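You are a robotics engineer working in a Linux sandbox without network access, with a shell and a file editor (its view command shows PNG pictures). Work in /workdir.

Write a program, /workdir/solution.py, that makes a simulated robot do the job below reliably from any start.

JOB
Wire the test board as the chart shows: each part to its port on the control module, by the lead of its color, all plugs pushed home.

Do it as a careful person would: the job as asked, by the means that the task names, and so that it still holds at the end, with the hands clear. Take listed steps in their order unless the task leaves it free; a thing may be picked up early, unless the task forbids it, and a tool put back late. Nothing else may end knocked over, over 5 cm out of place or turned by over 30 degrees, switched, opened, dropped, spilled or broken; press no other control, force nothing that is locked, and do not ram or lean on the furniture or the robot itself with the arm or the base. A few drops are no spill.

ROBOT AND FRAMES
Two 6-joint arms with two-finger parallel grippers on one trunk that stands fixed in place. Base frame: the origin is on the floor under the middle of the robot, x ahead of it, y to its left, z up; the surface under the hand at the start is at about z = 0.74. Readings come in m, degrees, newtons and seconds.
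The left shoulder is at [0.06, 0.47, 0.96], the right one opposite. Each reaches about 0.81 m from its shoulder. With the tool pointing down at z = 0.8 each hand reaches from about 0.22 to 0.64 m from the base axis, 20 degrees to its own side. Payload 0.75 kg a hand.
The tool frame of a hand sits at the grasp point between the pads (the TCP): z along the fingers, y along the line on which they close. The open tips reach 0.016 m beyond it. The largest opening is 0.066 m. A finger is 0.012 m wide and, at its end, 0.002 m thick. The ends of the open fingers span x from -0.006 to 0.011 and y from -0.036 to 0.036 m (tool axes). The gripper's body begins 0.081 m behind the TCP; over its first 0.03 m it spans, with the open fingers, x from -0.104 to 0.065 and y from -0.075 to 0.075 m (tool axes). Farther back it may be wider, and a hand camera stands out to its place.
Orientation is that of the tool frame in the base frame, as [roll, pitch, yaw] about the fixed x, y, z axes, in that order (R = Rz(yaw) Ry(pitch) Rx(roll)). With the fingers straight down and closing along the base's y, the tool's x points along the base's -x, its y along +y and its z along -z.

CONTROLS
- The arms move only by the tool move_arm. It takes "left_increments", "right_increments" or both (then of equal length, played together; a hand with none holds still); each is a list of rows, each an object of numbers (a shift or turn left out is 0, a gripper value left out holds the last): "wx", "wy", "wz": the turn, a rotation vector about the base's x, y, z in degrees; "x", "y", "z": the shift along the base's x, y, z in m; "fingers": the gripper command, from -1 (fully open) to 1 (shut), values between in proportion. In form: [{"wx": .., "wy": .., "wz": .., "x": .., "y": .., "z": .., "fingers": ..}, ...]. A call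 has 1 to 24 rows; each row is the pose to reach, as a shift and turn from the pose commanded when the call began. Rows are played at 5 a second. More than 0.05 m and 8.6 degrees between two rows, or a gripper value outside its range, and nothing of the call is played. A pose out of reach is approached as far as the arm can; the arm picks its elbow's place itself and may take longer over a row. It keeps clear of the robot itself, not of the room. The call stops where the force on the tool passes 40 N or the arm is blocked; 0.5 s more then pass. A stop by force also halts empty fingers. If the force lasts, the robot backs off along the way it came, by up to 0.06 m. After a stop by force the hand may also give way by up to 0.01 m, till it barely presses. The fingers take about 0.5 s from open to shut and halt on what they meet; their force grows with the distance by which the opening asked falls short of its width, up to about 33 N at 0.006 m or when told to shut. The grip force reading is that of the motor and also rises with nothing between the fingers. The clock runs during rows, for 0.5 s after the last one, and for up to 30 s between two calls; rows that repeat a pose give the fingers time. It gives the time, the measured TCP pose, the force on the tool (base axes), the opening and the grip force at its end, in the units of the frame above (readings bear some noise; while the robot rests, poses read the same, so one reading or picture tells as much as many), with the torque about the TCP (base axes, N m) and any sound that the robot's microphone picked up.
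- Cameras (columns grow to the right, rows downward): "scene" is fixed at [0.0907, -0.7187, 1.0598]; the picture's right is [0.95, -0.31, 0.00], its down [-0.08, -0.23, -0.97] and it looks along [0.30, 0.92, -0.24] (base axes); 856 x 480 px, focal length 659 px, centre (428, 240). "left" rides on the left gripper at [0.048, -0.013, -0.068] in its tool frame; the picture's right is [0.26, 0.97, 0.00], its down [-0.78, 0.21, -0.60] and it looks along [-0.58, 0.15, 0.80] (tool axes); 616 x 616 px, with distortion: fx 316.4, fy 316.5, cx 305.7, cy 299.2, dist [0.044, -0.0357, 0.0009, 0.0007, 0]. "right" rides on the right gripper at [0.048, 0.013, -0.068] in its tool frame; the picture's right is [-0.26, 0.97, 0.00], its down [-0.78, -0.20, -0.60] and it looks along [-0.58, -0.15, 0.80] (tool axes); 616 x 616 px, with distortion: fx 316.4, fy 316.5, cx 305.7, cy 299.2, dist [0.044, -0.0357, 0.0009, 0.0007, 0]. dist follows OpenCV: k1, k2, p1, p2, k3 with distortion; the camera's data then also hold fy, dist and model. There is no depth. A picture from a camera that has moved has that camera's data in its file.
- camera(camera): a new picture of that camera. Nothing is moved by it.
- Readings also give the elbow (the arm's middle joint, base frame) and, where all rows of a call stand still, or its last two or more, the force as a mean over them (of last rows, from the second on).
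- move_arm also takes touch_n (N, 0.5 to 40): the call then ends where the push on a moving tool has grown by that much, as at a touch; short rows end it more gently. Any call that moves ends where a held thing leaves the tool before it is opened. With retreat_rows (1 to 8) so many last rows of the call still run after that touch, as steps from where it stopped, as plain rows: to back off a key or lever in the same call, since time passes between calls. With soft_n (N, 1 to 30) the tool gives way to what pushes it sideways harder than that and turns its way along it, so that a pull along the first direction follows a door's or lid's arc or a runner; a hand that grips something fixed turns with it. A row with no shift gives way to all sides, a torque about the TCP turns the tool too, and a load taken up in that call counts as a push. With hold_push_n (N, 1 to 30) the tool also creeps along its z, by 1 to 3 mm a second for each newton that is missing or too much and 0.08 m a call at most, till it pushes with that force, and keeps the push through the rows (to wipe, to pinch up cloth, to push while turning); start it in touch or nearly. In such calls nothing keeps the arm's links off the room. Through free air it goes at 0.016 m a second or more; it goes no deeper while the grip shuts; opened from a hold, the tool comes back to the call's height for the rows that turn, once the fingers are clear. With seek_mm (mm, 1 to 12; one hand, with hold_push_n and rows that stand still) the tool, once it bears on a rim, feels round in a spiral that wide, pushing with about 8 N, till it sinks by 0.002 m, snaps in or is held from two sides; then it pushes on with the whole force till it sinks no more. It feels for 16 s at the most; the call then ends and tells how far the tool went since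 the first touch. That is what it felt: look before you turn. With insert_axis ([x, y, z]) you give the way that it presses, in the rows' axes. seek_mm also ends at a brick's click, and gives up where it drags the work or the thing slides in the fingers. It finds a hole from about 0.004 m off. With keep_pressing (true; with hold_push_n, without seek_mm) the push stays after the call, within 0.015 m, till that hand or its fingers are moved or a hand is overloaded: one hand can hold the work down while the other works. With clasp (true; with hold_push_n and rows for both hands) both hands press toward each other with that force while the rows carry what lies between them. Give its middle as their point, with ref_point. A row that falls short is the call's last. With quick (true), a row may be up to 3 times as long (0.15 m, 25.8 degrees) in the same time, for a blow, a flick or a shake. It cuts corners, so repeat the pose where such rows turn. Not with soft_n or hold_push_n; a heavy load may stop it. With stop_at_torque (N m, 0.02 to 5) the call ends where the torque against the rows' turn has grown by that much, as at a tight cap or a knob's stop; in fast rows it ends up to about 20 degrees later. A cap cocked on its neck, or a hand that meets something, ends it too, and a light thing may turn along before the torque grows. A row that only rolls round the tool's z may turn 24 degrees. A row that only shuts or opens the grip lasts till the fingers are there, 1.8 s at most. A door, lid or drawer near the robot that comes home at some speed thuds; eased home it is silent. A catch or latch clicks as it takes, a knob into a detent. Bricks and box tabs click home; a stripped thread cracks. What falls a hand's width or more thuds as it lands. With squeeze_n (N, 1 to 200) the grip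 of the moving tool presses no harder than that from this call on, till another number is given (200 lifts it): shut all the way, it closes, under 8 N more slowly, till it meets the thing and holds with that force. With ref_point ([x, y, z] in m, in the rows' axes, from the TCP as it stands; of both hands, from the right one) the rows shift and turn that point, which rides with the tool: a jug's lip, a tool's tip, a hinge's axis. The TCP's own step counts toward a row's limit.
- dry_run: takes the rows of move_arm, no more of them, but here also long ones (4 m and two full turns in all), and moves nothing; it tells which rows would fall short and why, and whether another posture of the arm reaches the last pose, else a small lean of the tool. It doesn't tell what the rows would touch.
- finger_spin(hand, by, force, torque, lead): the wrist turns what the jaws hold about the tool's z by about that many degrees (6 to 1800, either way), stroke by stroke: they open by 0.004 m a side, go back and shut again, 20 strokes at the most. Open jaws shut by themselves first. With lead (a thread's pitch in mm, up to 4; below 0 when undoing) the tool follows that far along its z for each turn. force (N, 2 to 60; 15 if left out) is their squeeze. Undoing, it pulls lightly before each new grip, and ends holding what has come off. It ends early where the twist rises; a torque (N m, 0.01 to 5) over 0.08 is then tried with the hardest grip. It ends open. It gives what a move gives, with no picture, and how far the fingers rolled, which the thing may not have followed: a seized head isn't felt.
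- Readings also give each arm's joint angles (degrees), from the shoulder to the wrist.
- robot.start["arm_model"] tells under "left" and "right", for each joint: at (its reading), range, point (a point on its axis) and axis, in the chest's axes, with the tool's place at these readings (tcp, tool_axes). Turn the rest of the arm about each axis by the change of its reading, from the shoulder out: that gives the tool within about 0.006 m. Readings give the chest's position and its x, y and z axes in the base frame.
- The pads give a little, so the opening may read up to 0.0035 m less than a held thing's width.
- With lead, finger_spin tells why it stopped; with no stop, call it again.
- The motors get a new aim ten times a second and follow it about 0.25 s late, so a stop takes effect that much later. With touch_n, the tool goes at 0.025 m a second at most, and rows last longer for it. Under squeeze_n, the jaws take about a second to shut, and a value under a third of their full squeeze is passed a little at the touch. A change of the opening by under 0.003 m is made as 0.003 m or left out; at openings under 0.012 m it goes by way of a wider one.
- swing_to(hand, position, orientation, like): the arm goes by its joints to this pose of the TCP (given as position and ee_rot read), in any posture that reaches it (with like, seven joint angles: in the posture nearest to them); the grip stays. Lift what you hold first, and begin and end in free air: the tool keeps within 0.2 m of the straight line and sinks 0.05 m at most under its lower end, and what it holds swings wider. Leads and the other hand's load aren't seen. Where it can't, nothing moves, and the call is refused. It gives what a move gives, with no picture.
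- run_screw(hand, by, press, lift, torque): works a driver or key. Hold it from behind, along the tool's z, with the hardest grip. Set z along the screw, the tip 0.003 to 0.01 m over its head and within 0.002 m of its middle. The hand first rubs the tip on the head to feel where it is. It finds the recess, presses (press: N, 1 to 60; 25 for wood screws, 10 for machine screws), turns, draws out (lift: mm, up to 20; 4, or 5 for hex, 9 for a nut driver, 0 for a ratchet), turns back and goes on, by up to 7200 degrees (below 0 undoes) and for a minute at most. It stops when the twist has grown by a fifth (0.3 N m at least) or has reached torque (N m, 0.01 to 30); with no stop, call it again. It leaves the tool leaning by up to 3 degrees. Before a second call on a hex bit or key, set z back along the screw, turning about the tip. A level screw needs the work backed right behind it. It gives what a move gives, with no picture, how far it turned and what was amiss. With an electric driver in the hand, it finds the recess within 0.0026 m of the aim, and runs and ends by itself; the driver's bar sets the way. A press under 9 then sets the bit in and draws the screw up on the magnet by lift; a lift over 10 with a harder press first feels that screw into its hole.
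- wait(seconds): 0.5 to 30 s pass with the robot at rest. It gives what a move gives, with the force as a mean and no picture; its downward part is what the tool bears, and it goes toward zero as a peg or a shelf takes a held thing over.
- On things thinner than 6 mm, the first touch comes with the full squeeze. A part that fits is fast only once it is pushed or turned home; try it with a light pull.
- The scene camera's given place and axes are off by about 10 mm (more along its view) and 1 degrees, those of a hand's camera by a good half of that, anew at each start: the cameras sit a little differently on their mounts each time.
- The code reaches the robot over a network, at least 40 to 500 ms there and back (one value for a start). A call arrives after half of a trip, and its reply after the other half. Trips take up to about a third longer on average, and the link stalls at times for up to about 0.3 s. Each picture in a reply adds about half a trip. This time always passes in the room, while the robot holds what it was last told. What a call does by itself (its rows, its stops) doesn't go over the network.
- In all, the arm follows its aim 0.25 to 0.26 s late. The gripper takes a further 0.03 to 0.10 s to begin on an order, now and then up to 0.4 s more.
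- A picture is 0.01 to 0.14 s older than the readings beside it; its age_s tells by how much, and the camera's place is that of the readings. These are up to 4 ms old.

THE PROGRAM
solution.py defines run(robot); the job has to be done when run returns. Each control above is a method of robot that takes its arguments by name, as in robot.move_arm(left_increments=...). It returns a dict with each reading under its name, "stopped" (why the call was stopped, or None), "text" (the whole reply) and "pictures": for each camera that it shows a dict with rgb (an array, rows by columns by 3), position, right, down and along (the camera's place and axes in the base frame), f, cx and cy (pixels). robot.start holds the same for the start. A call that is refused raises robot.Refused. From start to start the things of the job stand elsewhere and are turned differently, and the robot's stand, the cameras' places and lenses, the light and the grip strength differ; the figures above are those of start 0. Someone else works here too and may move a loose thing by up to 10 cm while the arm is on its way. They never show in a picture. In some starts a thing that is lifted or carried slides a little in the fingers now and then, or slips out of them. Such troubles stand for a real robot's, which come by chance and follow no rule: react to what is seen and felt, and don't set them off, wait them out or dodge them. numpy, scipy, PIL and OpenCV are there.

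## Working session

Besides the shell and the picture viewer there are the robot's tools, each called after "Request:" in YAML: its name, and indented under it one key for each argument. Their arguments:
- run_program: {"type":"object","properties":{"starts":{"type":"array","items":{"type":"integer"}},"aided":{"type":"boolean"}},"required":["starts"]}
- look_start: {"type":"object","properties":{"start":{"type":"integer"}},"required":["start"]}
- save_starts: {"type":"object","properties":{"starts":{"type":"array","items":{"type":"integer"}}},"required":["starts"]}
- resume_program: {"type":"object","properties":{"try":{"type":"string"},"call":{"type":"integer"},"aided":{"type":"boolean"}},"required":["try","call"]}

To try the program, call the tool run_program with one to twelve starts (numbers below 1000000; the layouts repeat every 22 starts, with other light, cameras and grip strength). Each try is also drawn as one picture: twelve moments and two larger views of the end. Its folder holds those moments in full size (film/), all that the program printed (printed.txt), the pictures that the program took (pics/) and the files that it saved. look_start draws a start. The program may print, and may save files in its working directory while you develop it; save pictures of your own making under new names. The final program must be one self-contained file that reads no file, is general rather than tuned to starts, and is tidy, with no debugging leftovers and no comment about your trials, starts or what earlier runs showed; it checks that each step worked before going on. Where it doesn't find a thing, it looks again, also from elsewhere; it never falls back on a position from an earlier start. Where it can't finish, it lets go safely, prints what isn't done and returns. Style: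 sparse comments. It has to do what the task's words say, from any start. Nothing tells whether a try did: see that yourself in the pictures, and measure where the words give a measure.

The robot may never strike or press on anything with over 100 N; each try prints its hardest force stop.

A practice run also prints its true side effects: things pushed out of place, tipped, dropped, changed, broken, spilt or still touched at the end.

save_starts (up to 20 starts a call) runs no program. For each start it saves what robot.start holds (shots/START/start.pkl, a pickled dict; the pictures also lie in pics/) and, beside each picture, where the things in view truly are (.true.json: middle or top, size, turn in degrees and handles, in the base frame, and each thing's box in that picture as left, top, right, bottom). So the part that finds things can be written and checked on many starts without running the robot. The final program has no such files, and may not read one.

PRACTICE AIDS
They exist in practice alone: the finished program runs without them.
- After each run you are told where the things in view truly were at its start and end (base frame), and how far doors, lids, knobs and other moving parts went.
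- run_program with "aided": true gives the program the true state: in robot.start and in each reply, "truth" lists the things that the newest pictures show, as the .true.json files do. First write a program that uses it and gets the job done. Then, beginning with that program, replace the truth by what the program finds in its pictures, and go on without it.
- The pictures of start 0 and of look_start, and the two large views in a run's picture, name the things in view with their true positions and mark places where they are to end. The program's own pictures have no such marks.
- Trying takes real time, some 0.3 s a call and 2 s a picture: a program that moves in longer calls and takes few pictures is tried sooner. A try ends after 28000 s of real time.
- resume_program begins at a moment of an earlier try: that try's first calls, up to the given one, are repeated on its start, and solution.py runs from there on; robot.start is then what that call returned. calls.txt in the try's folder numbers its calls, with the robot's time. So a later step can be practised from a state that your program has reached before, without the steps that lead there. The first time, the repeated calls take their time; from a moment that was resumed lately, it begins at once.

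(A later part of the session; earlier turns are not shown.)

```bash
cd /workdir && sed -n 810,1270p solution.py
```

```text
STIFFNESS = np.array([78, 290, 250, 52, 120, 6])
LOWEST = np.array([-170, -95, 8, -130, 10, -172]) * DEG
HIGHEST = np.array([170, 70, 160, 130, 122, 172]) * DEG
FULL_OPENING = 0.066
ROW_KEYS = ("wx", "wy", "wz", "x", "y", "z")


class Failed(Exception):
    """A step did not work."""


def steps_between(A, B, shift_step, turn_step):
    g = gap(B, A)
    n = int(max(norm(g[3:]) / shift_step, norm(g[:3]) / turn_step)) + 1
    return [moved(A, g * (i + 1) / n) for i in range(n)]


class Arm:
    """Moves are given as true poses; `offsets` tells how far the joints are from their readings."""

    def __init__(self, robot, side):
        self.robot, self.side = robot, side
        self.offsets, self.slack, self.dead_band = np.zeros(6), np.zeros(6), DEAD_BAND
        self.pressing, self.snapped = None, False
        self.take(robot.start)
        view = View(robot.start["pictures"][side])
        self.nominal = inv(view.T) @ forward(side, self.read)
        self.mount, self.gains = self.nominal, np.ones(3)

    def take(self, reply):
        R = Rotation.from_euler("xyz", reply[self.side + "_ee_rot"], degrees=True).as_matrix()
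        self.read = inverse(self.side, pose(R, reply[self.side + "_position"]))
        self.opening = reply[self.side + "_opening"]
        self.reply = reply

    @property
    def joints(self):
        return self.read + self.offsets

    @property
    def tool(self):
        return forward(self.side, self.joints)

    def margin(self, q):
        """Degrees that are left to the nearest end of a joint's useful range."""
        read = q - self.offsets
        return float(np.minimum(read - LOWEST, HIGHEST - read).min() / DEG)

    def aim(self, read, slack, force=(0, 0, 0)):
        """The command under which the soft joints rest at these readings and push with this force."""
        J = jacobian(self.side, read)
        return forward(self.side, read + self.dead_band * slack + DROOP * J[5] + J[3:].T @ force / STIFFNESS)

    def play(self, rows, opening=None, **options):
        rows = [dict(zip(ROW_KEYS, map(float, np.r_[row[:3] / DEG, row[3:]]))) for row in rows]
        if opening is not None:
            rows[0]["fingers"] = float(np.clip(1 - 2 * opening / FULL_OPENING, -1, 1))
        try:
            self.take(self.robot.move_arm(**{self.side + "_increments": rows}, **options))
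        except self.robot.Refused as why:
            self.pressing = None
            raise Failed(str(why)) from why
        self.snapped |= "snap" in self.reply["text"]
        last_row_short = f"{len(rows)} (row" in self.reply["text"]
        return self.reply["stopped"] or last_row_short

    def follow(self, path, opening=None, rest=1, forces=None, **options):
        """Go through these joint angles, each joint led by its dead band. Tells whether it was stopped."""
        aims = [self.aim(self.read, self.slack) if self.pressing is None else self.pressing]
        slacks, before = [self.slack], self.joints
        for q, force in zip(path, np.zeros((len(path), 3)) if forces is None else forces):
            slack = np.where(np.abs(q - before) > 0.03 * DEG, np.sign(q - before), slacks[-1])
            more = steps_between(aims[-1], self.aim(q - self.offsets, slack, force), 0.048, 8.3 * DEG)
            aims, slacks, before = aims + more, slacks + [slack] * len(more), q
        aims, slacks = aims + aims[-1:] * rest, slacks + slacks[-1:] * rest
        self.pressing = None if forces is None else aims[-1]
        for first in range(0, len(aims) - 1, 24):
            rows = [gap(T, aims[first]) for T in aims[first + 1:first + 25]]
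            self.slack = slacks[first + len(rows)]
            if self.play(rows, opening, **options):
                self.pressing = None
                return True
        return False

    def press(self, poses, forces):
        """Go through these poses in touch with something, pushing on it with these forces."""
        return self.follow([inverse(self.side, T) for T in poses], forces=forces)

    def reach(self, target):
        """Go slowly to a pose at which the hand may touch something. Tells by how much it is missed."""
        for _ in range(2):
            poses = steps_between(self.tool, target, 0.008, 6 * DEG)
            self.pressing = None
            self.press(poses, np.zeros((len(poses), 3)))
            miss = gap(self.tool, target)[3:]
            if norm(miss) < 0.003 or miss[2] > 0.003:
                break
        return miss

    def relax(self):
        if self.pressing is not None:
            rest = steps_between(self.pressing, self.aim(self.read, np.zeros(6)), 0.025, 3 * DEG)[:20]
            self.play([gap(T, self.pressing) for T in rest + rest[-1:]])
            self.pressing, self.slack = None, np.zeros(6)

    def feel_dead_band(self):
        short = []
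        for way in (1, -1) * 4:
            q = self.joints + way * np.array([1, -1, 1.5, 1.5, -1.5, 1.5]) * DEG
            self.follow([q])
            short.append(self.slack * (q - self.joints))
        self.dead_band = np.clip(self.dead_band + np.median(short[1:], 0) / 2, 0.4 * DEAD_BAND, 1.5 * DEAD_BAND)

    def line(self, A, B, step=0.03):
        return [inverse(self.side, T) for T in steps_between(A, B, step, 6 * DEG)]

    def sweep(self, a, b, step=0.04):
        """Evenly spaced joint angles from a to b."""
        fine = [a + (b - a) * s for s in np.linspace(0, 1, 13)]
        gaps = [gap(forward(self.side, q), forward(self.side, p)) for p, q in zip(fine, fine[1:])]
        n = int(12 * max(max(norm(g[3:]) / step, norm(g[:3]) / (7.5 * DEG)) for g in gaps)) + 1
        return [a + (b - a) * (i + 1) / n for i in range(n)]

    def slide(self, target, step=0.03, **options):
        return self.follow(self.line(self.tool, target, step), **options)

    def glide(self, poses, step, **options):
        return self.follow([q for A, B in zip([self.tool] + poses, poses) for q in self.line(A, B, step)], **options)

    def travel(self, target, height, opening=None, step=0.035):
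        """Rise to a height, cross over and come down on the target."""
        start, end = (shift(z=max(0, height - T[2, 3])) @ T for T in (self.tool, target))
        crossing = self.line(start, end, step)
        jumps = np.abs(np.diff([inverse(self.side, start)] + crossing, axis=0))
        if jumps.max() > 25 * DEG or min(map(self.margin, crossing)) < min(0, self.margin(crossing[-1])):
            crossing = []
            for q in self.sweep(inverse(self.side, start), inverse(self.side, end), step):
                T = forward(self.side, q)
                crossing.append(inverse(self.side, shift(z=height - T[2, 3]) @ T) if T[2, 3] < height - MM else q)
        rise = self.line(self.tool, start, step) if start[2, 3] > self.tool[2, 3] + MM else []
        descent = self.line(end, target, 0.6 * step) if end[2, 3] > target[2, 3] + MM else []
        return self.follow(rise + crossing + descent, opening)

    def grip(self, opening):
        return self.play([np.zeros(6)] * 4, opening)

    def look(self):
        view = View(self.robot.camera(camera=self.side)["pictures"][self.side], self.gains)
        self.read = inverse(self.side, view.T @ self.nominal)
        view.T = self.tool @ inv(self.mount)
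        for body in finger_bodies(self.opening):
            view.blocked |= view.hull(apply(self.mount, body), 4)
        return view

# ---------------------------------------------------------------- where the board and the arms truly are

class Survey:
    """Kalman filter over the joint offsets of both arms and the board's place and heading."""

    def __init__(self, arms):
        self.arms = arms
        self.state = np.r_[np.zeros(12), 0.5, 0.1, TABLE + SOCKET_HEIGHT, 0]
        joints = np.array([0.8, 1, 1.2, 3.5, 2.5, 3.5]) * DEG
        self.cov = np.diag(np.r_[joints, joints, 0.3, 0.3, 0.005, 10 * DEG] ** 2)

    @property
    def board(self):
        return flat(*self.state[12:])

    @property
    def table(self):
        return self.state[14] - SOCKET_HEIGHT

    def socket(self, name):
        return self.board @ shift(y=SOCKETS[name] * MM)

    def add(self, arm, view, fit):
        """Learn from a fit of the board, unless it contradicts what is known."""
        mine = np.arange(6) + 6 * self.arms.index(arm)
        cov = self.cov.copy()
        cov[mine, mine] += (0.08 * DEG) ** 2
        noise = (np.linalg.inv(fit.info + np.diag([10.0] * 3 + [100.0] * 3))
                 + np.diag([0.35 * DEG] * 3 + [1.2 * MM] * 3) ** 2)

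        def miss(x):
            seen = arm.mount @ inv(forward(arm.side, arm.read + x[mine])) @ flat(*x[12:])
            return untwist(inv(fit.T @ fit.to_pivot) @ seen @ fit.to_pivot)

        x = self.state
        for _ in range(3):
            e = miss(x)
            H = np.array([miss(x + 1e-6 * d) - e for d in np.eye(len(x))]).T / 1e-6
            surprise = e + H @ (self.state - x)
            S = H @ cov @ H.T + noise
            gain = cov @ H.T @ np.linalg.inv(S)
            x = self.state - gain @ surprise
        if surprise @ np.linalg.solve(S, surprise) > 60:
            return False
        self.state, self.cov = x, cov - gain @ H @ cov
        for i, each in enumerate(self.arms):
            each.offsets = x[6 * i:6 * i + 6]
        view.T = arm.tool @ inv(arm.mount)
        return True

    def fit_board(self, arm, view, taken=(), radius=12):
        """The board's fit near where it is expected; None if too little of it is seen."""
        prior, image, model = inv(view.T) @ self.board, board_image(view), board_model(taken)
        start = slide_edges(view, slopes(view, image), model(prior), prior, radius, 3)
        loose = radius / 12
        fit = Fit(view, image, model, prior, loose * np.array([0.8 * DEG] * 3 + [3 * MM] * 3), (6, 4, 3, 2), 1.0,
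                  start, apply(inv(prior), arm.mount[:3, 3]))
        return fit if fit.share > 0.55 and fit.count > 50 else None


def white_gains(view, fit):
    """Colour gains that make the board's labels a neutral 200."""
    X = np.array([[x, y + s, PLATE_TOP] for y in SOCKETS.values() if abs(y) > MODULE
                  for x in range(-24, -5, 2) for s in range(-25, 26, 2)]) * MM
    u = view.pixels(apply(fit.T, X))
    colours = nearest(view.rgb, u[view.sees(u) & ~behind(inv(fit.T)[:3, 3], X, BOARD_BODIES)])
    if len(colours) < 60:
        return None
    grey = colours.mean(1)
    return 200 / np.median(colours[grey >= np.percentile(grey, 55)], 0)

# ---------------------------------------------------------------- which hand can do what

PAD, FINGER_END = np.array([3.7, 0, 11.5]) * MM, np.array([4.8, 0, 16]) * MM
FINGER_TIPS = np.array([[x, y, 16] for x in (-0.3, 10) for y in (-17, 17)]) * MM
HAND_POINTS = np.array([[x, s * y, z] for s in (1, -1) for x, y, z in (
    (-8, 28, -8), (14, 28, -8), (-22, 45, -46), (22, 45, -46), (-28, 75, -81), (28, 75, -81),
    (-104, 30, -81), (66, 34, -57))]) * MM
HAND_SPHERES = np.array([[x, s * y, z, radius] for s in (1, -1) for x, y, z, radius in (
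    (4, 11, 10, 37), (-15, 58, -91, 45), (12, 63, -90, 40), (86, 7, -102, 0), (-111, 23, -171, 0), (0, 0, -205, 12))]) * MM
TRAIL = np.array([-0.14, 0, 0])  # About here, behind a plug that is moved, its cable stays put.
CABLE_LENGTH = 0.354
TRUNK_FRONT = 0.154
OBSTACLES = np.r_[BOARD_BODIES, np.array([[[27, PLATE_ENDS[0], -38], [120, PLATE_ENDS[1], 30]],
                                          [[125, -500, -38], [400, 500, 300]],
                                          [[-35, 430, -38], [120, 700, 95]]]) * MM]
SOCKET_TILTS = range(10, 41, 5)
TABLE_TILTS = range(-20, 41, 5)


def grasp(tilt, back=None, lift=0):
    """The tool in a plug's frame. A strongly tilted hand is for far sockets and grips farther back."""
    back = np.interp(tilt, (25, 40), (15.5, 18.5)) if back is None else back
    return shift(-back * MM, 0, (0.5 + lift) * MM) @ tilted(tilt * DEG) @ pose(p=-PAD)


def backed(T, distance):
    return T @ shift(z=-distance)


def finger_space(opening, height):
    """Points in and between the ends of the open fingers."""
    half = opening / MM / 2 + 2.5
    return np.array([[x, y, 16 - up] for up in np.arange(0, height, 2.5) for y in np.linspace(-half, half, 15)
                     for x in np.arange(-0.3 - 0.35 * up, 11 + 0.2 * up, 2.5)]) * MM


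def needed_space(grip, opening):
    """Points (plug's frame) that must be free: between the open fingers, and over the plug ahead of them."""
    ahead = np.mgrid[apply(grip, PAD)[0] / MM:11:2.5, -5:6:2.5, 10:40:2.5].reshape(3, -1).T
    X = np.r_[apply(grip, finger_space(opening, 42)) / MM, ahead]
    return X[(np.abs(X[:, 1]) > BODY[1, 1] + 1) | (X[:, 2] > BODY[1, 2] + 1)] * MM


def around_cable(slant):
    return (0.016 + 0.010 * abs(np.sin(slant * DEG))) / np.cos(slant * DEG)


class Planner:
    def __init__(self, survey, seated):
        self.survey, self.seated = survey, seated

    def clearance(self, T):
        """Millimetres between the hand at this pose and what stands on the bench."""
        X = apply(inv(self.survey.board) @ T, HAND_POINTS)
        outside = np.maximum(OBSTACLES[:, :1] - X, X - OBSTACLES[:, 1:]).max(2)
        return float(min(outside.min(), X[:, 2].min() + SOCKET_HEIGHT) / MM)

    def in_plate(self, X):
        """Which of these points lie in the plate that the sockets stand on."""
        x, y, z = apply(inv(self.survey.board), X).T / MM
        return (x > PLATE_FRONT) & (PLATE_ENDS[0] < y) & (y < PLATE_ENDS[1]) & (z < PLATE_TOP)

    def under_plugs(self, X):
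        """Which of these points a finger can't come down on for a plug that is home."""
        x, y, _ = apply(inv(self.survey.board), X).T / MM
        return (x > BOOT_END - 10) & np.any([np.abs(y - SOCKETS[name]) < 18 for name in self.seated], 0)

    def ease(self, arm, *poses):
        """How comfortably the arm goes through these poses, close to each other; below 0 it doesn't."""
        ease, rolls = 8.0, []
        for T in poses:
            q = inverse(arm.side, T)
            from_shoulder = norm((T[:3, 3] - SHOULDER[arm.side])[:2]) - 0.2
            spheres = apply(forward(arm.side, q - arm.offsets), HAND_SPHERES[:, :3])
            from_trunk = np.min(spheres[:, 0] - HAND_SPHERES[:, 3]) - TRUNK_FRONT
            ease = min(ease, arm.margin(q), self.clearance(T), from_shoulder / MM, from_trunk / MM)
            rolls.append(q[5])
        return ease - 40 * bool(np.any(np.abs(np.diff(rolls)) > np.pi))

    def ease_above(self, arm, *poses):
        return self.ease(arm, backed(poses[0], 0.05), *poses, *(backed(T, 0.05) for T in poses[1:][-1:]))

    def ways_in(self, name):
        """The arms and tilts that serve a socket, with how well they do."""
        socket = self.survey.socket(name)
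        ways = {(arm, tilt): min(self.ease(arm, socket @ shift(x, 0, z) @ grasp(tilt))
                                 for x, z in ((0, 0), (-0.035, 0.035)))
                for arm in self.survey.arms for tilt in SOCKET_TILTS}
        enough = min(4.0, max(ways.values()) - 0.8)
        return {way: ease - 0.05 * abs(way[1] - 22) for way, ease in ways.items() if ease >= enough}

    def skew(self, arm, socket, held):
        """The slight turn of the plug that keeps the shoulder short of its stop at a far socket."""
        for angle in np.arange(0, 3.6, 0.5) * DEG * (-1 if arm.side == "left" else 1):
            q = inverse(arm.side, socket @ shift(-3 * MM) @ turn("z", angle) @ inv(held))
            if q[1] - arm.offsets[1] < HIGHEST[1] - 1 * DEG:
                break
        return turn("z", angle)

    def grasps(self, plug, name, sideways):
        """The arms and tilts with which a plug can be taken up, and what each is worth."""
        ways = self.ways_in(name)
        inserting = {arm for arm, _ in ways}
        options = {}
        for arm, tilt in itertools.product(self.survey.arms, TABLE_TILTS):
            ease = self.ease_above(arm, plug @ grasp(tilt))
            if ease > 1:
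                worth = 30 + ways[arm, tilt] if (arm, tilt) in ways else 18 * (arm in inserting) - 0.1 * abs(tilt - 20)
                options[arm, tilt] = (-0.3 * abs(tilt - 15) if sideways else worth) + min(ease, 5)
        return options

    def lookout(self, arm, place):
        """The steepest pose from which the hand's camera has a place on the table in plain view."""
        for tilt, yaw in itertools.product((-10, 0, 10, 20, 30), (0, 20, -20)):
            T = backed(stance(place[0] - 0.02, place[1], self.survey.table, yaw, tilt), 0.23)
            if self.ease(arm, T) > 2:
                return T, tilt
        return None, np.inf

    def cable_grip(self, plug, place, angle, pull):
        """The cost, arm, pose and opening for taking a plug's cable where it runs at this angle."""
        options = []
        for arm, flip, slant, tilt in itertools.product(self.survey.arms, (0, 180), range(-60, 61, 15), (0, -12, 12, -24, -33)):
            yaw, opening = wrap(angle + (flip + slant) * DEG), around_cable(slant)
            T = flat(*place, yaw) @ tilted(tilt * DEG) @ pose(p=-FINGER_END)
            tips = apply(T, FINGER_TIPS * [1, (opening + 0.012) / 0.034, 1])
            raised = self.in_plate(tips).any()
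            if not self.under_plugs(tips).any():
                options.append(((slant / 20) ** 2 + abs(tilt) / 8 + abs(yaw) + 25 * raised, arm,
                                shift(z=raised * (SOCKET_HEIGHT + PLATE_TOP * MM)) @ T, opening))
        for cost, arm, T, opening in sorted(options, key=lambda option: option[0]):
            if self.ease_above(arm, T, pose(p=pull) @ T) > 1:
                X = apply(inv(plug) @ T, finger_space(opening + 0.008, 22)) / MM
                if not np.any(np.all((X > BODY[0] - [9, 4, 9]) & (X < BODY[1] + [14, 4, 4]), 1)):
                    return cost, arm, T, opening
        return np.inf, None, None, None

    def tug(self, plug, cable, anchor, room, shortest):
        """How to pull a cable, given as rows of length, x, y and angle, so that its plug comes to lie free."""
        def free(places, enough):
            return np.minimum(room[tuple(Map.cell(places).T)], enough)

        middle, to_board = apply(plug, MIDDLE), inv(self.survey.board)
        angles, lengths = (grid.ravel() for grid in np.meshgrid(np.arange(0, 360, 20) * DEG, (0.04, 0.06, 0.08, 0.11)))
        pulls = np.c_[np.cos(angles), np.sin(angles), 0 * angles] * lengths[:, None]
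        choices = []
        for length, x, y, angle in cable:
            place = np.array([x, y, self.survey.table])
            ends = place + pulls
            taut = np.minimum(1, norm(middle - place) / np.linalg.norm(middle - ends, axis=1, keepdims=True))
            trailing = ends + (middle - ends) * taut
            lands = trailing + np.exp(-(length / 0.06) ** 2) * (middle + pulls - trailing)
            x, y, _ = apply(to_board, lands).T
            astray = np.max([0.285 - lands[:, 0], 0.25 - ends[:, 0], x + 0.075, np.abs(y - 0.02) - 0.3, 0 * x], 0)
            if anchor is not None:
                reach = max(norm(place - anchor), 0.31 - length)
                astray += 3 * np.maximum(np.linalg.norm(ends - anchor, axis=1) - reach, 0)
            crossing = np.mean([free(start + s * (end - start), 10) for start, end in ((place, ends), (middle, lands))
                                for s in (0.25, 0.5, 0.75, 1)], 0)
            backward = np.maximum((ends - trailing)[:, 0] / norm(middle - place) - 0.2, 0) * min(1, length / 0.08) ** 2
            worth = (free(lands, 36) + 5 * free(place, 16) + 2 * crossing - 800 * astray - 50 * lengths - 60 * length
                     - 40 * np.maximum(-np.cos(angles - angle) - 0.2, 0) - 40 * backward - 15 * (lengths < shortest))
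            choices.append((worth.max(), place, angle, pulls[worth.argmax()]))
        best, best_worth = None, -np.inf
        for worth, place, angle, pull in sorted(choices, key=lambda choice: -choice[0]):
            if worth < best_worth:
                break
            cost, *grip = self.cable_grip(plug, place, angle, pull)
            if worth - cost > best_worth:
                best, best_worth = (*grip, angle, pull), worth - cost
        return best

    def swing(self, plug, cable, anchor):
        """How to swing a lead about its anchor, so that a plug that hangs over the table's edge comes to lie on it."""
        options = []
        for (length, x, y, angle), way in itertools.product(cable, (-118, -108, 108, 118)):
            place, line = np.array([x, y, self.survey.table]), flat(*anchor[:2], self.survey.table, way * DEG)
            reach = min(cable[-1][0] - length + norm(cable[-1][1:3] - anchor[:2]), CABLE_LENGTH - length) - 0.015
            pull = apply(line, [reach, 0, 0]) - place
            if abs(apply(inv(self.survey.board) @ line, [CABLE_LENGTH, 0, 0])[1] - 0.05) < 0.32:
                options.append((length + norm(pull) / 4, place, angle, pull))
        for _, place, angle, pull in sorted(options, key=lambda option: option[0]):
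            cost, *grip = self.cable_grip(plug, place, angle, pull)
            if cost < np.inf:
                return (*grip, angle, pull)
        return None

    def stretch(self, arm, plug, held, anchor, bend):
        """The cost and the hand's poses for turning a plug out of its cable's bend and drawing the lead taut."""
        x, y, _ = apply(plug, [BOOT_END * MM, 0, 0]) - anchor
        start = np.array([np.hypot(x, y), np.arctan2(y, x), bend])

        def path(length, angle, kink):
            end = np.array([max(start[0], length - 0.03), start[1] + wrap(angle - start[1]), kink])
            return [flat(*anchor[:2], self.survey.table + 0.055, a) @ shift(r) @ turn("z", b) @ shift(-BOOT_END * MM) @ inv(held)
                    for r, a, b in [*np.linspace(start, end, 7), (length, *end[1:])]]

        options, kinks = [], [*np.arange(-100, 101, 20) * DEG, 0.7 * bend, bend]
        for short, angle, kink in itertools.product((0, 0.04, 0.09), np.arange(0, 360, 5) * DEG, kinks):
            boot = apply(flat(*anchor, angle), [CABLE_LENGTH - short, 0, 0])
            x, y, _ = apply(inv(self.survey.board), boot)
            if boot[0] > 0.25 and x < -0.09 and abs(y - 0.02) < 0.3 and (short or abs(kink) < 90 * DEG):
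                options.append((200 * short + 6 * abs(kink) + 25 * abs(x + 0.18), CABLE_LENGTH - short, angle, kink))
        for cost, *end in sorted(options):
            if self.ease(arm, path(*end)[-1]) > 1 and self.ease(arm, *path(*end)) > 0:
                return cost, path(*end)
        return 50, []

    def spot(self, plug, anchor, room, turns, worth):
        """A free place on the table near a plug, within its lead's reach of the anchor, by `worth`."""
        middle, board, trail = apply(plug, MIDDLE), self.survey.board, apply(plug, TRAIL)
        farthest = 1.0 if anchor is None else np.clip(norm((middle - anchor)[:2]) - 0.01, 0.3, 0.345)
        spots = []
        for x, y, change in itertools.product(np.arange(-0.26, -0.079, 0.015), np.arange(-0.29, 0.33, 0.015), turns):
            place = apply(board, [x, y, 0.008 - SOCKET_HEIGHT])
            way = norm((place - middle)[:2])
            if place[0] < 0.275 or way > 0.3 or (anchor is not None and norm((place - anchor)[:2]) > farthest):
                continue
            spot = lying(place, heading(plug) + change * DEG)
            free = room[tuple(Map.cell(apply(spot, [[0.005, 0, 0], [-0.014, 0, 0], [-0.035, 0, 0]])).T)].min()
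            x, y, _ = apply(inv(spot), trail)
            kink = 2 * np.arctan2(abs(y), -x) + 100 * max(0, 0.11 - np.hypot(x, y))
            over_edge = max(0, -0.3 - apply(inv(board) @ spot, [0.05, 0, 0])[0])
            spots.append((0.5 * min(free, 28) + min(free, 14) - 40 * way - kink - 300 * over_edge, spot))
        best, best_worth = None, -np.inf
        for value, spot in sorted(spots, key=lambda s: -s[0]):
            if value < best_worth:
                break
            value += worth(spot)
            if value > best_worth:
                best, best_worth = spot, value
        return best

# ---------------------------------------------------------------- looking over the bench

PARKED = {"left": stance(0.33, 0.45, 1.0, 0, 0), "right": stance(0.33, -0.42, 1.0, 0, 0)}
```

```bash
cd /workdir && sed -n 1266,1640p solution.py
```

```text
        return best

# ---------------------------------------------------------------- looking over the bench

PARKED = {"left": stance(0.33, 0.45, 1.0, 0, 0), "right": stance(0.33, -0.42, 1.0, 0, 0)}
BOARD_VIEWS = {"left": [(0.42, 0.14, 0.90, 0, 45), (0.40, 0.05, 0.87, 45, 10), (0.38, 0.28, 0.88, -40, 20),
                        (0.38, 0.22, 0.92, 0, 35), (0.44, 0.10, 0.93, 0, 30)],
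               "right": [(0.42, -0.02, 0.90, 0, 45), (0.38, -0.10, 0.87, -40, 15), (0.36, -0.05, 0.87, 60, 30),
                         (0.38, -0.10, 0.92, 0, 35), (0.44, -0.06, 0.93, 0, 30)]}
CHART_VIEWS = [(-0.07, -0.13, 0.28, 0, 35), (-0.05, -0.15, 0.22, 0, 45), (-0.07, -0.20, 0.26, 0, 40),
               (-0.07, -0.08, 0.26, 0, 40), (-0.05, -0.24, 0.22, 0, 45), (-0.10, -0.16, 0.18, 0, 50),
               (-0.05, -0.28, 0.20, 25, 45), (-0.05, -0.08, 0.24, -15, 42)]
LOOKOUTS = [(-0.17, 0.20), (-0.17, -0.20), (-0.25, -0.24), (-0.25, 0.16), (-0.11, 0.24), (-0.11, -0.2), (-0.11, 0.02),
            (-0.25, -0.04), (-0.22, 0.34), (-0.11, 0.38)]
BOARD_SPACE = [[-2, -900, -38], [900, 900, 40]]
LABEL_SPACE = [[PLATE_FRONT - 1, PLATE_ENDS[0], -38], [0, PLATE_ENDS[1], -26]]
TABLE_SPACE = [[-300, -330, -39], [0, 520, -38]]
HIGH = 0.87
PATIENCE = 4000


class Bench:
    def __init__(self, robot):
        self.arms = {side: Arm(robot, side) for side in ("left", "right")}
        self.survey = Survey(list(self.arms.values()))
        self.parked, self.seated, self.wiring = set(), {}, None
        self.planner = Planner(self.survey, self.seated)
        self.start_views = {side: View(robot.start["pictures"][side]) for side in self.arms}
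        self.last_seen = {colour: [] for colour in COLOURS}
        self.clutter = {colour: np.zeros(Map.SIZE, bool) for colour in COLOURS}

    @property
    def out_of_time(self):
        return max(arm.reply["t"] for arm in self.arms.values()) > PATIENCE

    def park(self, arm):
        for _ in range(3):
            if arm.side not in self.parked and not arm.travel(PARKED[arm.side], HIGH, FULL_OPENING):
                self.parked.add(arm.side)

    def use(self, arm):
        for other in self.arms.values():
            if other is not arm:
                self.park(other)
        self.parked.discard(arm.side)

    def find_fingers(self, arm):
        """Learn how the hand's camera sits, from the picture that shows the fingers best."""
        fits = [find_mount(self.start_views[arm.side], arm.nominal, arm.opening)]
        for place in BOARD_VIEWS[arm.side]:
            if fits[-1].share > 0.92:
                break
            arm.travel(stance(*place), HIGH, FULL_OPENING)
            view = arm.look()
            view.blocked[:] = 0
            fits.append(find_mount(view, arm.nominal, arm.opening))
        arm.mount = max(fits, key=lambda fit: fit.share).T

    def calibrate(self):
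        for side, arm in self.arms.items():
            self.use(arm)
            self.find_fingers(arm)
            good = 0
            for place in BOARD_VIEWS[side] * 2:
                arm.travel(stance(*place), HIGH, FULL_OPENING)
                view = arm.look()
                fit = self.survey.fit_board(arm, view, radius=24) if good else search_board(view, arm.mount[:3, 3])
                if fit and self.survey.add(arm, view, fit):
                    gains = None if good else white_gains(view, fit)
                    arm.gains = arm.gains if gains is None else gains
                    good += 1
                if good == 3:
                    break
            if not good:
                raise Failed("the board was not found")
            arm.travel(stance(0.44, 0.15 if side == "left" else -0.15, 0.86, 0, 15), HIGH)
            arm.feel_dead_band()

    def read_wiring(self):
        for side, place in itertools.product(("right", "left"), CHART_VIEWS):
            arm, T = self.arms[side], self.survey.board @ stance(*place)
            if self.planner.ease(arm, T) > 2:
                self.use(arm)
                arm.travel(T, HIGH, FULL_OPENING)
                view = arm.look()
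                self.wiring = read_chart(view, inv(view.T) @ self.survey.board)
                if self.wiring:
                    return
        raise Failed("the chart could not be read")

    def fit_board(self, arm, view):
        """The board's fit, with the leads in front of it left out."""
        view = copy.copy(view)
        leads = np.any([coloured(view, colour) for colour in ("red", "green", "blue")], 0)
        view.blocked = view.blocked | cv2.dilate(leads.astype(np.uint8), disc(3))
        fit = self.survey.fit_board(arm, view, self.seated)
        if fit is None or fit.share < 0.78:
            wider = self.survey.fit_board(arm, view, self.seated, 28)
            if wider and (fit is None or merit(wider) > 1.2 * merit(fit)):
                return wider
        return fit

    def see(self, arm):
        """A picture, and the board's pose in its camera's frame."""
        view = arm.look()
        fit = self.fit_board(arm, view)
        return view, fit.T if fit and self.survey.add(arm, view, fit) else inv(view.T) @ self.survey.board

    def leads_in(self, view, board):
        """Masks of the leads in a picture, by colour, without the board and the plugs that stick in it."""
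        def region(*boxes):
            mask = behind(inv(board)[:3, 3], far, np.array(boxes) * MM, 0).reshape(pixels.shape[:2])
            return cv2.resize(np.uint8(mask), view.blocked.shape[::-1], interpolation=cv2.INTER_NEAREST) > 0

        pixels = np.dstack(np.meshgrid(*(np.arange(1.5, size, 4) for size in view.size)))
        far = apply(inv(board), view.rays(pixels))
        free = ~region(BOARD_SPACE, *(BODY + [[-2, SOCKETS[name] - 2, -2], [2, SOCKETS[name] + 2, 2]] for name in self.seated))
        wood = region(TABLE_SPACE) & ~region(LABEL_SPACE)
        return {colour: coloured(view, colour) & free & (wood | (colour != "white")) for colour in COLOURS}

    def watch(self, place, hands):
        """A picture of a place on the table and the masks of the leads in it; None if no camera gets there."""
        def cost(arm):
            return (lookouts[arm][1] + 12 * (arm.side in self.parked) + 12 * (arm not in hands)
                    + 80 * abs(place[1] - SHOULDER[arm.side][1]))

        lookouts = {arm: self.planner.lookout(arm, place) for arm in self.arms.values()}
        arm = min(lookouts, key=cost)
        if lookouts[arm][0] is None:
            return None, None
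        self.use(arm)
        arm.travel(lookouts[arm][0], HIGH, FULL_OPENING)
        view, board = self.see(arm)
        table, masks = self.survey.table, self.leads_in(view, board)
        visible = Map.of(view, (view.blocked == 0).astype(np.uint8), table) > 0
        for colour, mask in masks.items():
            self.clutter[colour][visible] = Map.of(view, mask.astype(np.uint8), table + 0.005)[visible] > 0
        return view, masks

    def look_at(self, place, colours, hands):
        """Sightings of the loose plugs of these colours around a place, by colour."""
        view, masks = self.watch(place, hands)
        if view is None:
            return {}
        found = {colour: [Sighting(view, fit.T, masks, colour)
                          for fit in find_plugs(view, colour, self.survey.table, masks[colour])
                          if norm((apply(view.T @ fit.T, MIDDLE) - view.T[:3, 3])[:2]) < 0.25] for colour in colours}
        return found

    def far_end(self, colour):
        """The pose of a plug at the end of what shows of an anchored cable; None if too little shows."""
        anchor, cells = self.anchor(colour), np.argwhere(self.clutter[colour])
        if anchor is None or not len(cells):
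            return None
        places = np.c_[Map.place(cells), np.full(len(cells), self.survey.table + 0.005)]
        pieces = cv2.connectedComponents(cv2.dilate(np.uint8(self.clutter[colour]), disc(10)))[1][tuple(cells.T)]
        X, (low, high) = apply(inv(self.survey.board), places)[:, :2] / MM, np.array(TABLE_SPACE)[:, :2]
        places = places[(pieces == np.bincount(pieces).argmax()) & np.all((low < X) & (X < high), 1)]
        if len(places) < 200:
            return None
        end = places[np.linalg.norm(places - anchor, axis=1).argmax()]
        x, y, _ = end - places[np.linalg.norm(places - end, axis=1) < 0.04].mean(0)
        return flat(*end, np.arctan2(y, x)) @ shift(-BOOT_END * MM)

    def loose_end(self, colour, hands):
        """For a plug that is hidden or hangs over the table's edge: a sighting found by following its cable."""
        plug, sighting = self.far_end(colour), None
        for _ in range(3):
            view, masks = (None, None) if plug is None else self.watch(apply(plug, [-0.08, 0, 0])[:2], hands)
            if view is None:
                break
            sighting, plug = Sighting(view, inv(view.T) @ plug, masks, colour), self.far_end(colour)
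            if plug is not None and norm((plug - sighting.plug)[:3, 3]) < 0.03:
                break
        return sighting

    def scan(self, wanted, hint=None, hands=()):
        """Look at one place after another until so many loose plugs of each colour are found."""
        places = [apply(self.survey.board, [x, y, 0])[:2] for x, y in LOOKOUTS]
        if hint is not None:
            places = [hint] + sorted(places, key=lambda place: norm((place - hint) * [1.5, 1]))
        found = {colour: [] for colour in wanted}
        for place in places:
            missing = [colour for colour in wanted if len(found[colour]) < wanted[colour]]
            if not missing:
                break
            for colour, sightings in self.look_at(place, missing, hands).items():
                for new in sightings:
                    if all(norm((new.middle - old.middle)[:2]) > 0.025 for old in found[colour]):
                        found[colour].append(new)
        return found

    def room(self, colour):
        """Distance to the nearest other lead, in mm, over the map."""
        others = np.any([mask for other, mask in self.clutter.items() if other != colour], 0)
        return cv2.distanceTransform((~others).astype(np.uint8), cv2.DIST_L2, 3)

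    def anchor(self, colour):
        """Where a lead's cable leaves the plug that is home; None if neither is."""
        ends = [apply(self.survey.socket(name), [BOOT_END * MM, 0, 0]) for name in self.wiring[colour] if name in self.seated]
        return ends[0] if ends else None

    def stands_out(self, view, board, name):
        """How far the plug stands out of this socket, in mm; None if it isn't seen there."""
        socket = board @ shift(y=SOCKETS[name] * MM)
        plug = seated_plug(view, self.seated[name], socket)
        return -(inv(socket) @ plug.T)[0, 3] / MM if plug else None

# ---------------------------------------------------------------- one plug on its way to its socket

PLUG_WIDTHS, SIDE_WIDTHS, CABLE_WIDTHS = (0.0158, 0.0177), (0.0135, 0.0158), (-0.001, 0.0075)
AROUND_PLUG, CLOSE_AROUND, LETTING_GO, CAGE = 0.030, 0.0245, 0.027, 0.0205
FINGER_PLACES = {(back, opening, lift): 0.6 * (back is not None) + 1.4 * (opening < AROUND_PLUG) + lift ** 2 / 14
                 for back in (None, 11.5, 21.5) for opening in (AROUND_PLUG, CLOSE_AROUND) for lift in (0, 4)}
PINCHED, CROWDED = 0.0013, 65
AIMS = ((0, 0.3), (0, 1.8), (0, -1.2), (1.5, 0.8), (-1.5, 0.8))
NOSE_TIP = np.array([NOSE[1, 0] * MM, 0, 0])
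DOWN = np.array([0, 0, -1.0])
ROLLING = ((0, 0, 0, 40), (0, 35, 0, 40), (0, 70, 0, 40), (62, 53, 68, 35), (95, 20, 72, 25), (135, 0, 72, 25),
           (120, 0, 60, 15), (120, 0, 56, 3))  # yaw, pitch, roll, height


def on_side(plug):
    return abs(plug[2, 1]) > abs(plug[2, 2])


class Errand:
    """`held` is the plug's pose in the tool's frame, while it is in the fingers, and `rest` where it last lay.

    `hint` is where to look for it.
    """

    def __init__(self, bench, colour, name):
        self.bench, self.survey, self.planner = bench, bench.survey, bench.planner
        self.colour, self.name = colour, name
        self.arm = self.held = self.hint = self.rest = None
        self.failed_grasps, self.failed_places, self.pinched = [], [], []
        self.tugs = self.failures = self.stretches = self.rolled = self.handed = self.doubted_grips = self.pushes = 0
        self.begun = self.askew = self.home = False

    @property
    def plug(self):
        return self.arm.tool @ self.held

    @property
    def pad(self):
        return apply(inv(self.held), PAD)

    @property
    def anchor(self):
        return self.bench.anchor(self.colour)

    @property
    def hands(self):
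        return [arm for arm, _ in self.planner.ways_in(self.name)]

    # ------------------------------------------------------------ taking up

    def level(self, plug):
        """A lying plug's pose with its flattest side up, and without the slight leans that are only noise."""
        middle = apply(plug, MIDDLE)
        middle[2] = max(middle[2], self.survey.table + 0.004)
        pitch = np.clip(-np.arcsin(plug[2, 0]), -30 * DEG, 30 * DEG)
        roll = np.clip(wrap(4 * np.arctan2(plug[2, 1], plug[2, 2])) / 4, -15 * DEG, 15 * DEG)
        return lying(middle, heading(plug), roll * (abs(roll) > 9 * DEG), pitch * (abs(pitch) > 5 * DEG))

    def refit(self, plug, radius, good=is_plug):
        """A sighting of the plug near where it was seen; None if it isn't there."""
        view = self.arm.look()
        images = plug_images(view, self.colour)
        fit = plug_near(view, images, slopes(view, images), apply(plug, MIDDLE), self.survey.table,
                        heading(plug) + np.arange(-18, 19, 6) * DEG, radius)
        masks = self.bench.leads_in(view, inv(view.T) @ self.survey.board)
        return Sighting(view, fit.T, masks, self.colour) if good(fit) else None

    def finger_place(self, sightings, tilts):
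        """The tilt, and where along the plug, how wide open and how high the fingers meet least else."""
        plug, choices = self.level(sightings[-1].plug), []
        for tilt, place in itertools.product(tilts, FINGER_PLACES):
            back, opening, lift = place
            X = needed_space(grasp(tilt, back, lift), opening)
            in_board = self.planner.in_plate(apply(plug, X)) | self.planner.under_plugs(apply(plug, X))
            crowd = crowding(sightings, plug, X) + 3 * int(in_board.sum())
            if self.planner.ease(self.arm, self.arm.tool, plug @ grasp(tilt, back, lift)) < -2:
                crowd = np.inf
            cost = np.sqrt(crowd) + FINGER_PLACES[place] + 2.5 * self.failed_places.count(place) - 0.5 * tilts[tilt]
            choices.append((cost, crowd, tilt, place))
        return min(choices, key=lambda choice: choice[0])[1:]

    def take_up(self, sighting, tilts):
        """Grip a plug with one of these tilts. Tells whether it did, which it doesn't among other leads."""
        arm = self.arm
        self.bench.use(arm)
        arm.travel(backed(self.level(sighting.plug) @ grasp(max(tilts, key=tilts.get)), 0.05), 0.85, AROUND_PLUG)
        near = self.refit(sighting.plug, 0.012)
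        if near is None:
            raise Failed("the plug was not where it had been seen")
        crowd, tilt, place = self.finger_place([sighting, near], tilts)
        if crowd > CROWDED * (1 + self.tugs / 2) / (1 + 2 * self.failures):
            return False
        back, opening, lift = place
        grip = grasp(tilt, back, max(lift, 4 * on_side(near.plug)))
        arm.slide(backed(self.level(near.plug) @ grip, 0.02), 0.012, opening=opening if opening < AROUND_PLUG else None)
        plug = self.level((self.refit(near.plug, 0.005) or near).plug)
        too_low = apply(plug, corners(BODY) * MM)[:, 2].min() + MM - apply(plug @ grip, FINGER_TIPS)[:, 2].min()
        self.failed_places.append(place)
        self.shut_at(shift(z=max(0, too_low)) @ plug @ grip, (SIDE_WIDTHS[0], PLUG_WIDTHS[1]))
        self.failed_places.pop()
        self.held, self.rest = inv(grip), plug
        return True

    def shut_at(self, target, widths):
        short = self.arm.reach(target)[2]
        if short > 0.007:
            raise Failed("the fingers did not get down")
        if short > 0.003:  # The fingers can't shut while they lean on the table.
            self.arm.press([shift(z=short - 0.0015) @ target], np.zeros((1, 3)))
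        self.arm.grip(0)
        if not widths[0] < self.arm.opening < widths[1]:
            raise Failed("the fingers did not close on the right thing")

    def check_grip(self):
        if self.arm.opening < SIDE_WIDTHS[0]:
            self.held = None
            raise Failed("the plug slipped out")

    def look_at_held(self):
        view = self.arm.look()
        fit = held_plug(view, self.colour, self.arm.mount @ self.held, self.pad)
        held = inv(self.arm.mount) @ fit.T
        plausible = norm(apply(inv(held), PAD) - self.pad) < 0.005 and norm(gap(held, self.held)[:3]) < 10 * DEG
        if fit.share > (0.45 if plausible else 0.6):
            self.held = held
        self.askew = fit.share < (0.65 if self.arm.opening > 0.0173 else 0.45 if plausible else 0.6)
        return view

    def draped(self, view):
        """Whether another lead hangs over the plug in the fingers."""
        T = self.arm.mount @ self.held
        body, whole = (view.hull(apply(T, box * MM)) for box in (corners(BODY), np.r_[corners(BODY), corners(NOSE)]))
        body &= 1 - view.hull(apply(T, corners(NOSE) * MM), 4)
        covered = [np.sum(coloured(view, colour) & (cv2.erode(body if colour == "white" else whole, disc(4)) > 0))
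                   for colour in COLOURS if colour != self.colour]
        return max(covered) > 200

    def lift(self):
        """Lift the plug, and draw it out from under a lead that comes up with it."""
        for _ in range(3):
            self.arm.slide(shift(z=0.04) @ self.arm.tool, 0.015)
            self.check_grip()
            if not self.draped(self.look_at_held()):
                return
            drawn = pose(p=-0.045 * self.plug[:3, 0] * [1, 1, 0] + 0.035 * DOWN) @ self.arm.tool
            if self.planner.ease(self.arm, drawn) < 0:
                return
            self.arm.slide(drawn, 0.012)

    # ------------------------------------------------------------ drawing a plug into the open by its cable

    def pinch(self, grip, opening):
        """Shut on a cable. If it arches above the pads, try higher up, and at last just close the fingers under it."""
        for height in (0, 0.008, 0.016):
            self.shut_at(backed(grip, height), CABLE_WIDTHS)
            if self.arm.opening > PINCHED:
                return
            self.arm.grip(opening)
        self.shut_at(grip, CABLE_WIDTHS)

    def tug(self, sighting, seen):
        table, anchor = self.survey.table, self.anchor
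        cable = [row for row in sighting.cable(table) if anchor is None or norm(row[1:3] - anchor[:2]) > 0.07]
        untried = [row for row in cable if all(norm(row[1:3] - place) > 0.02 for place in self.pinched[-3:])]
        room = self.bench.room(self.colour)
        x, y, _ = apply(inv(self.survey.board), sighting.middle) / MM
        hangs = not seen and (x < TABLE_SPACE[0][0] or y < TABLE_SPACE[0][1])
```

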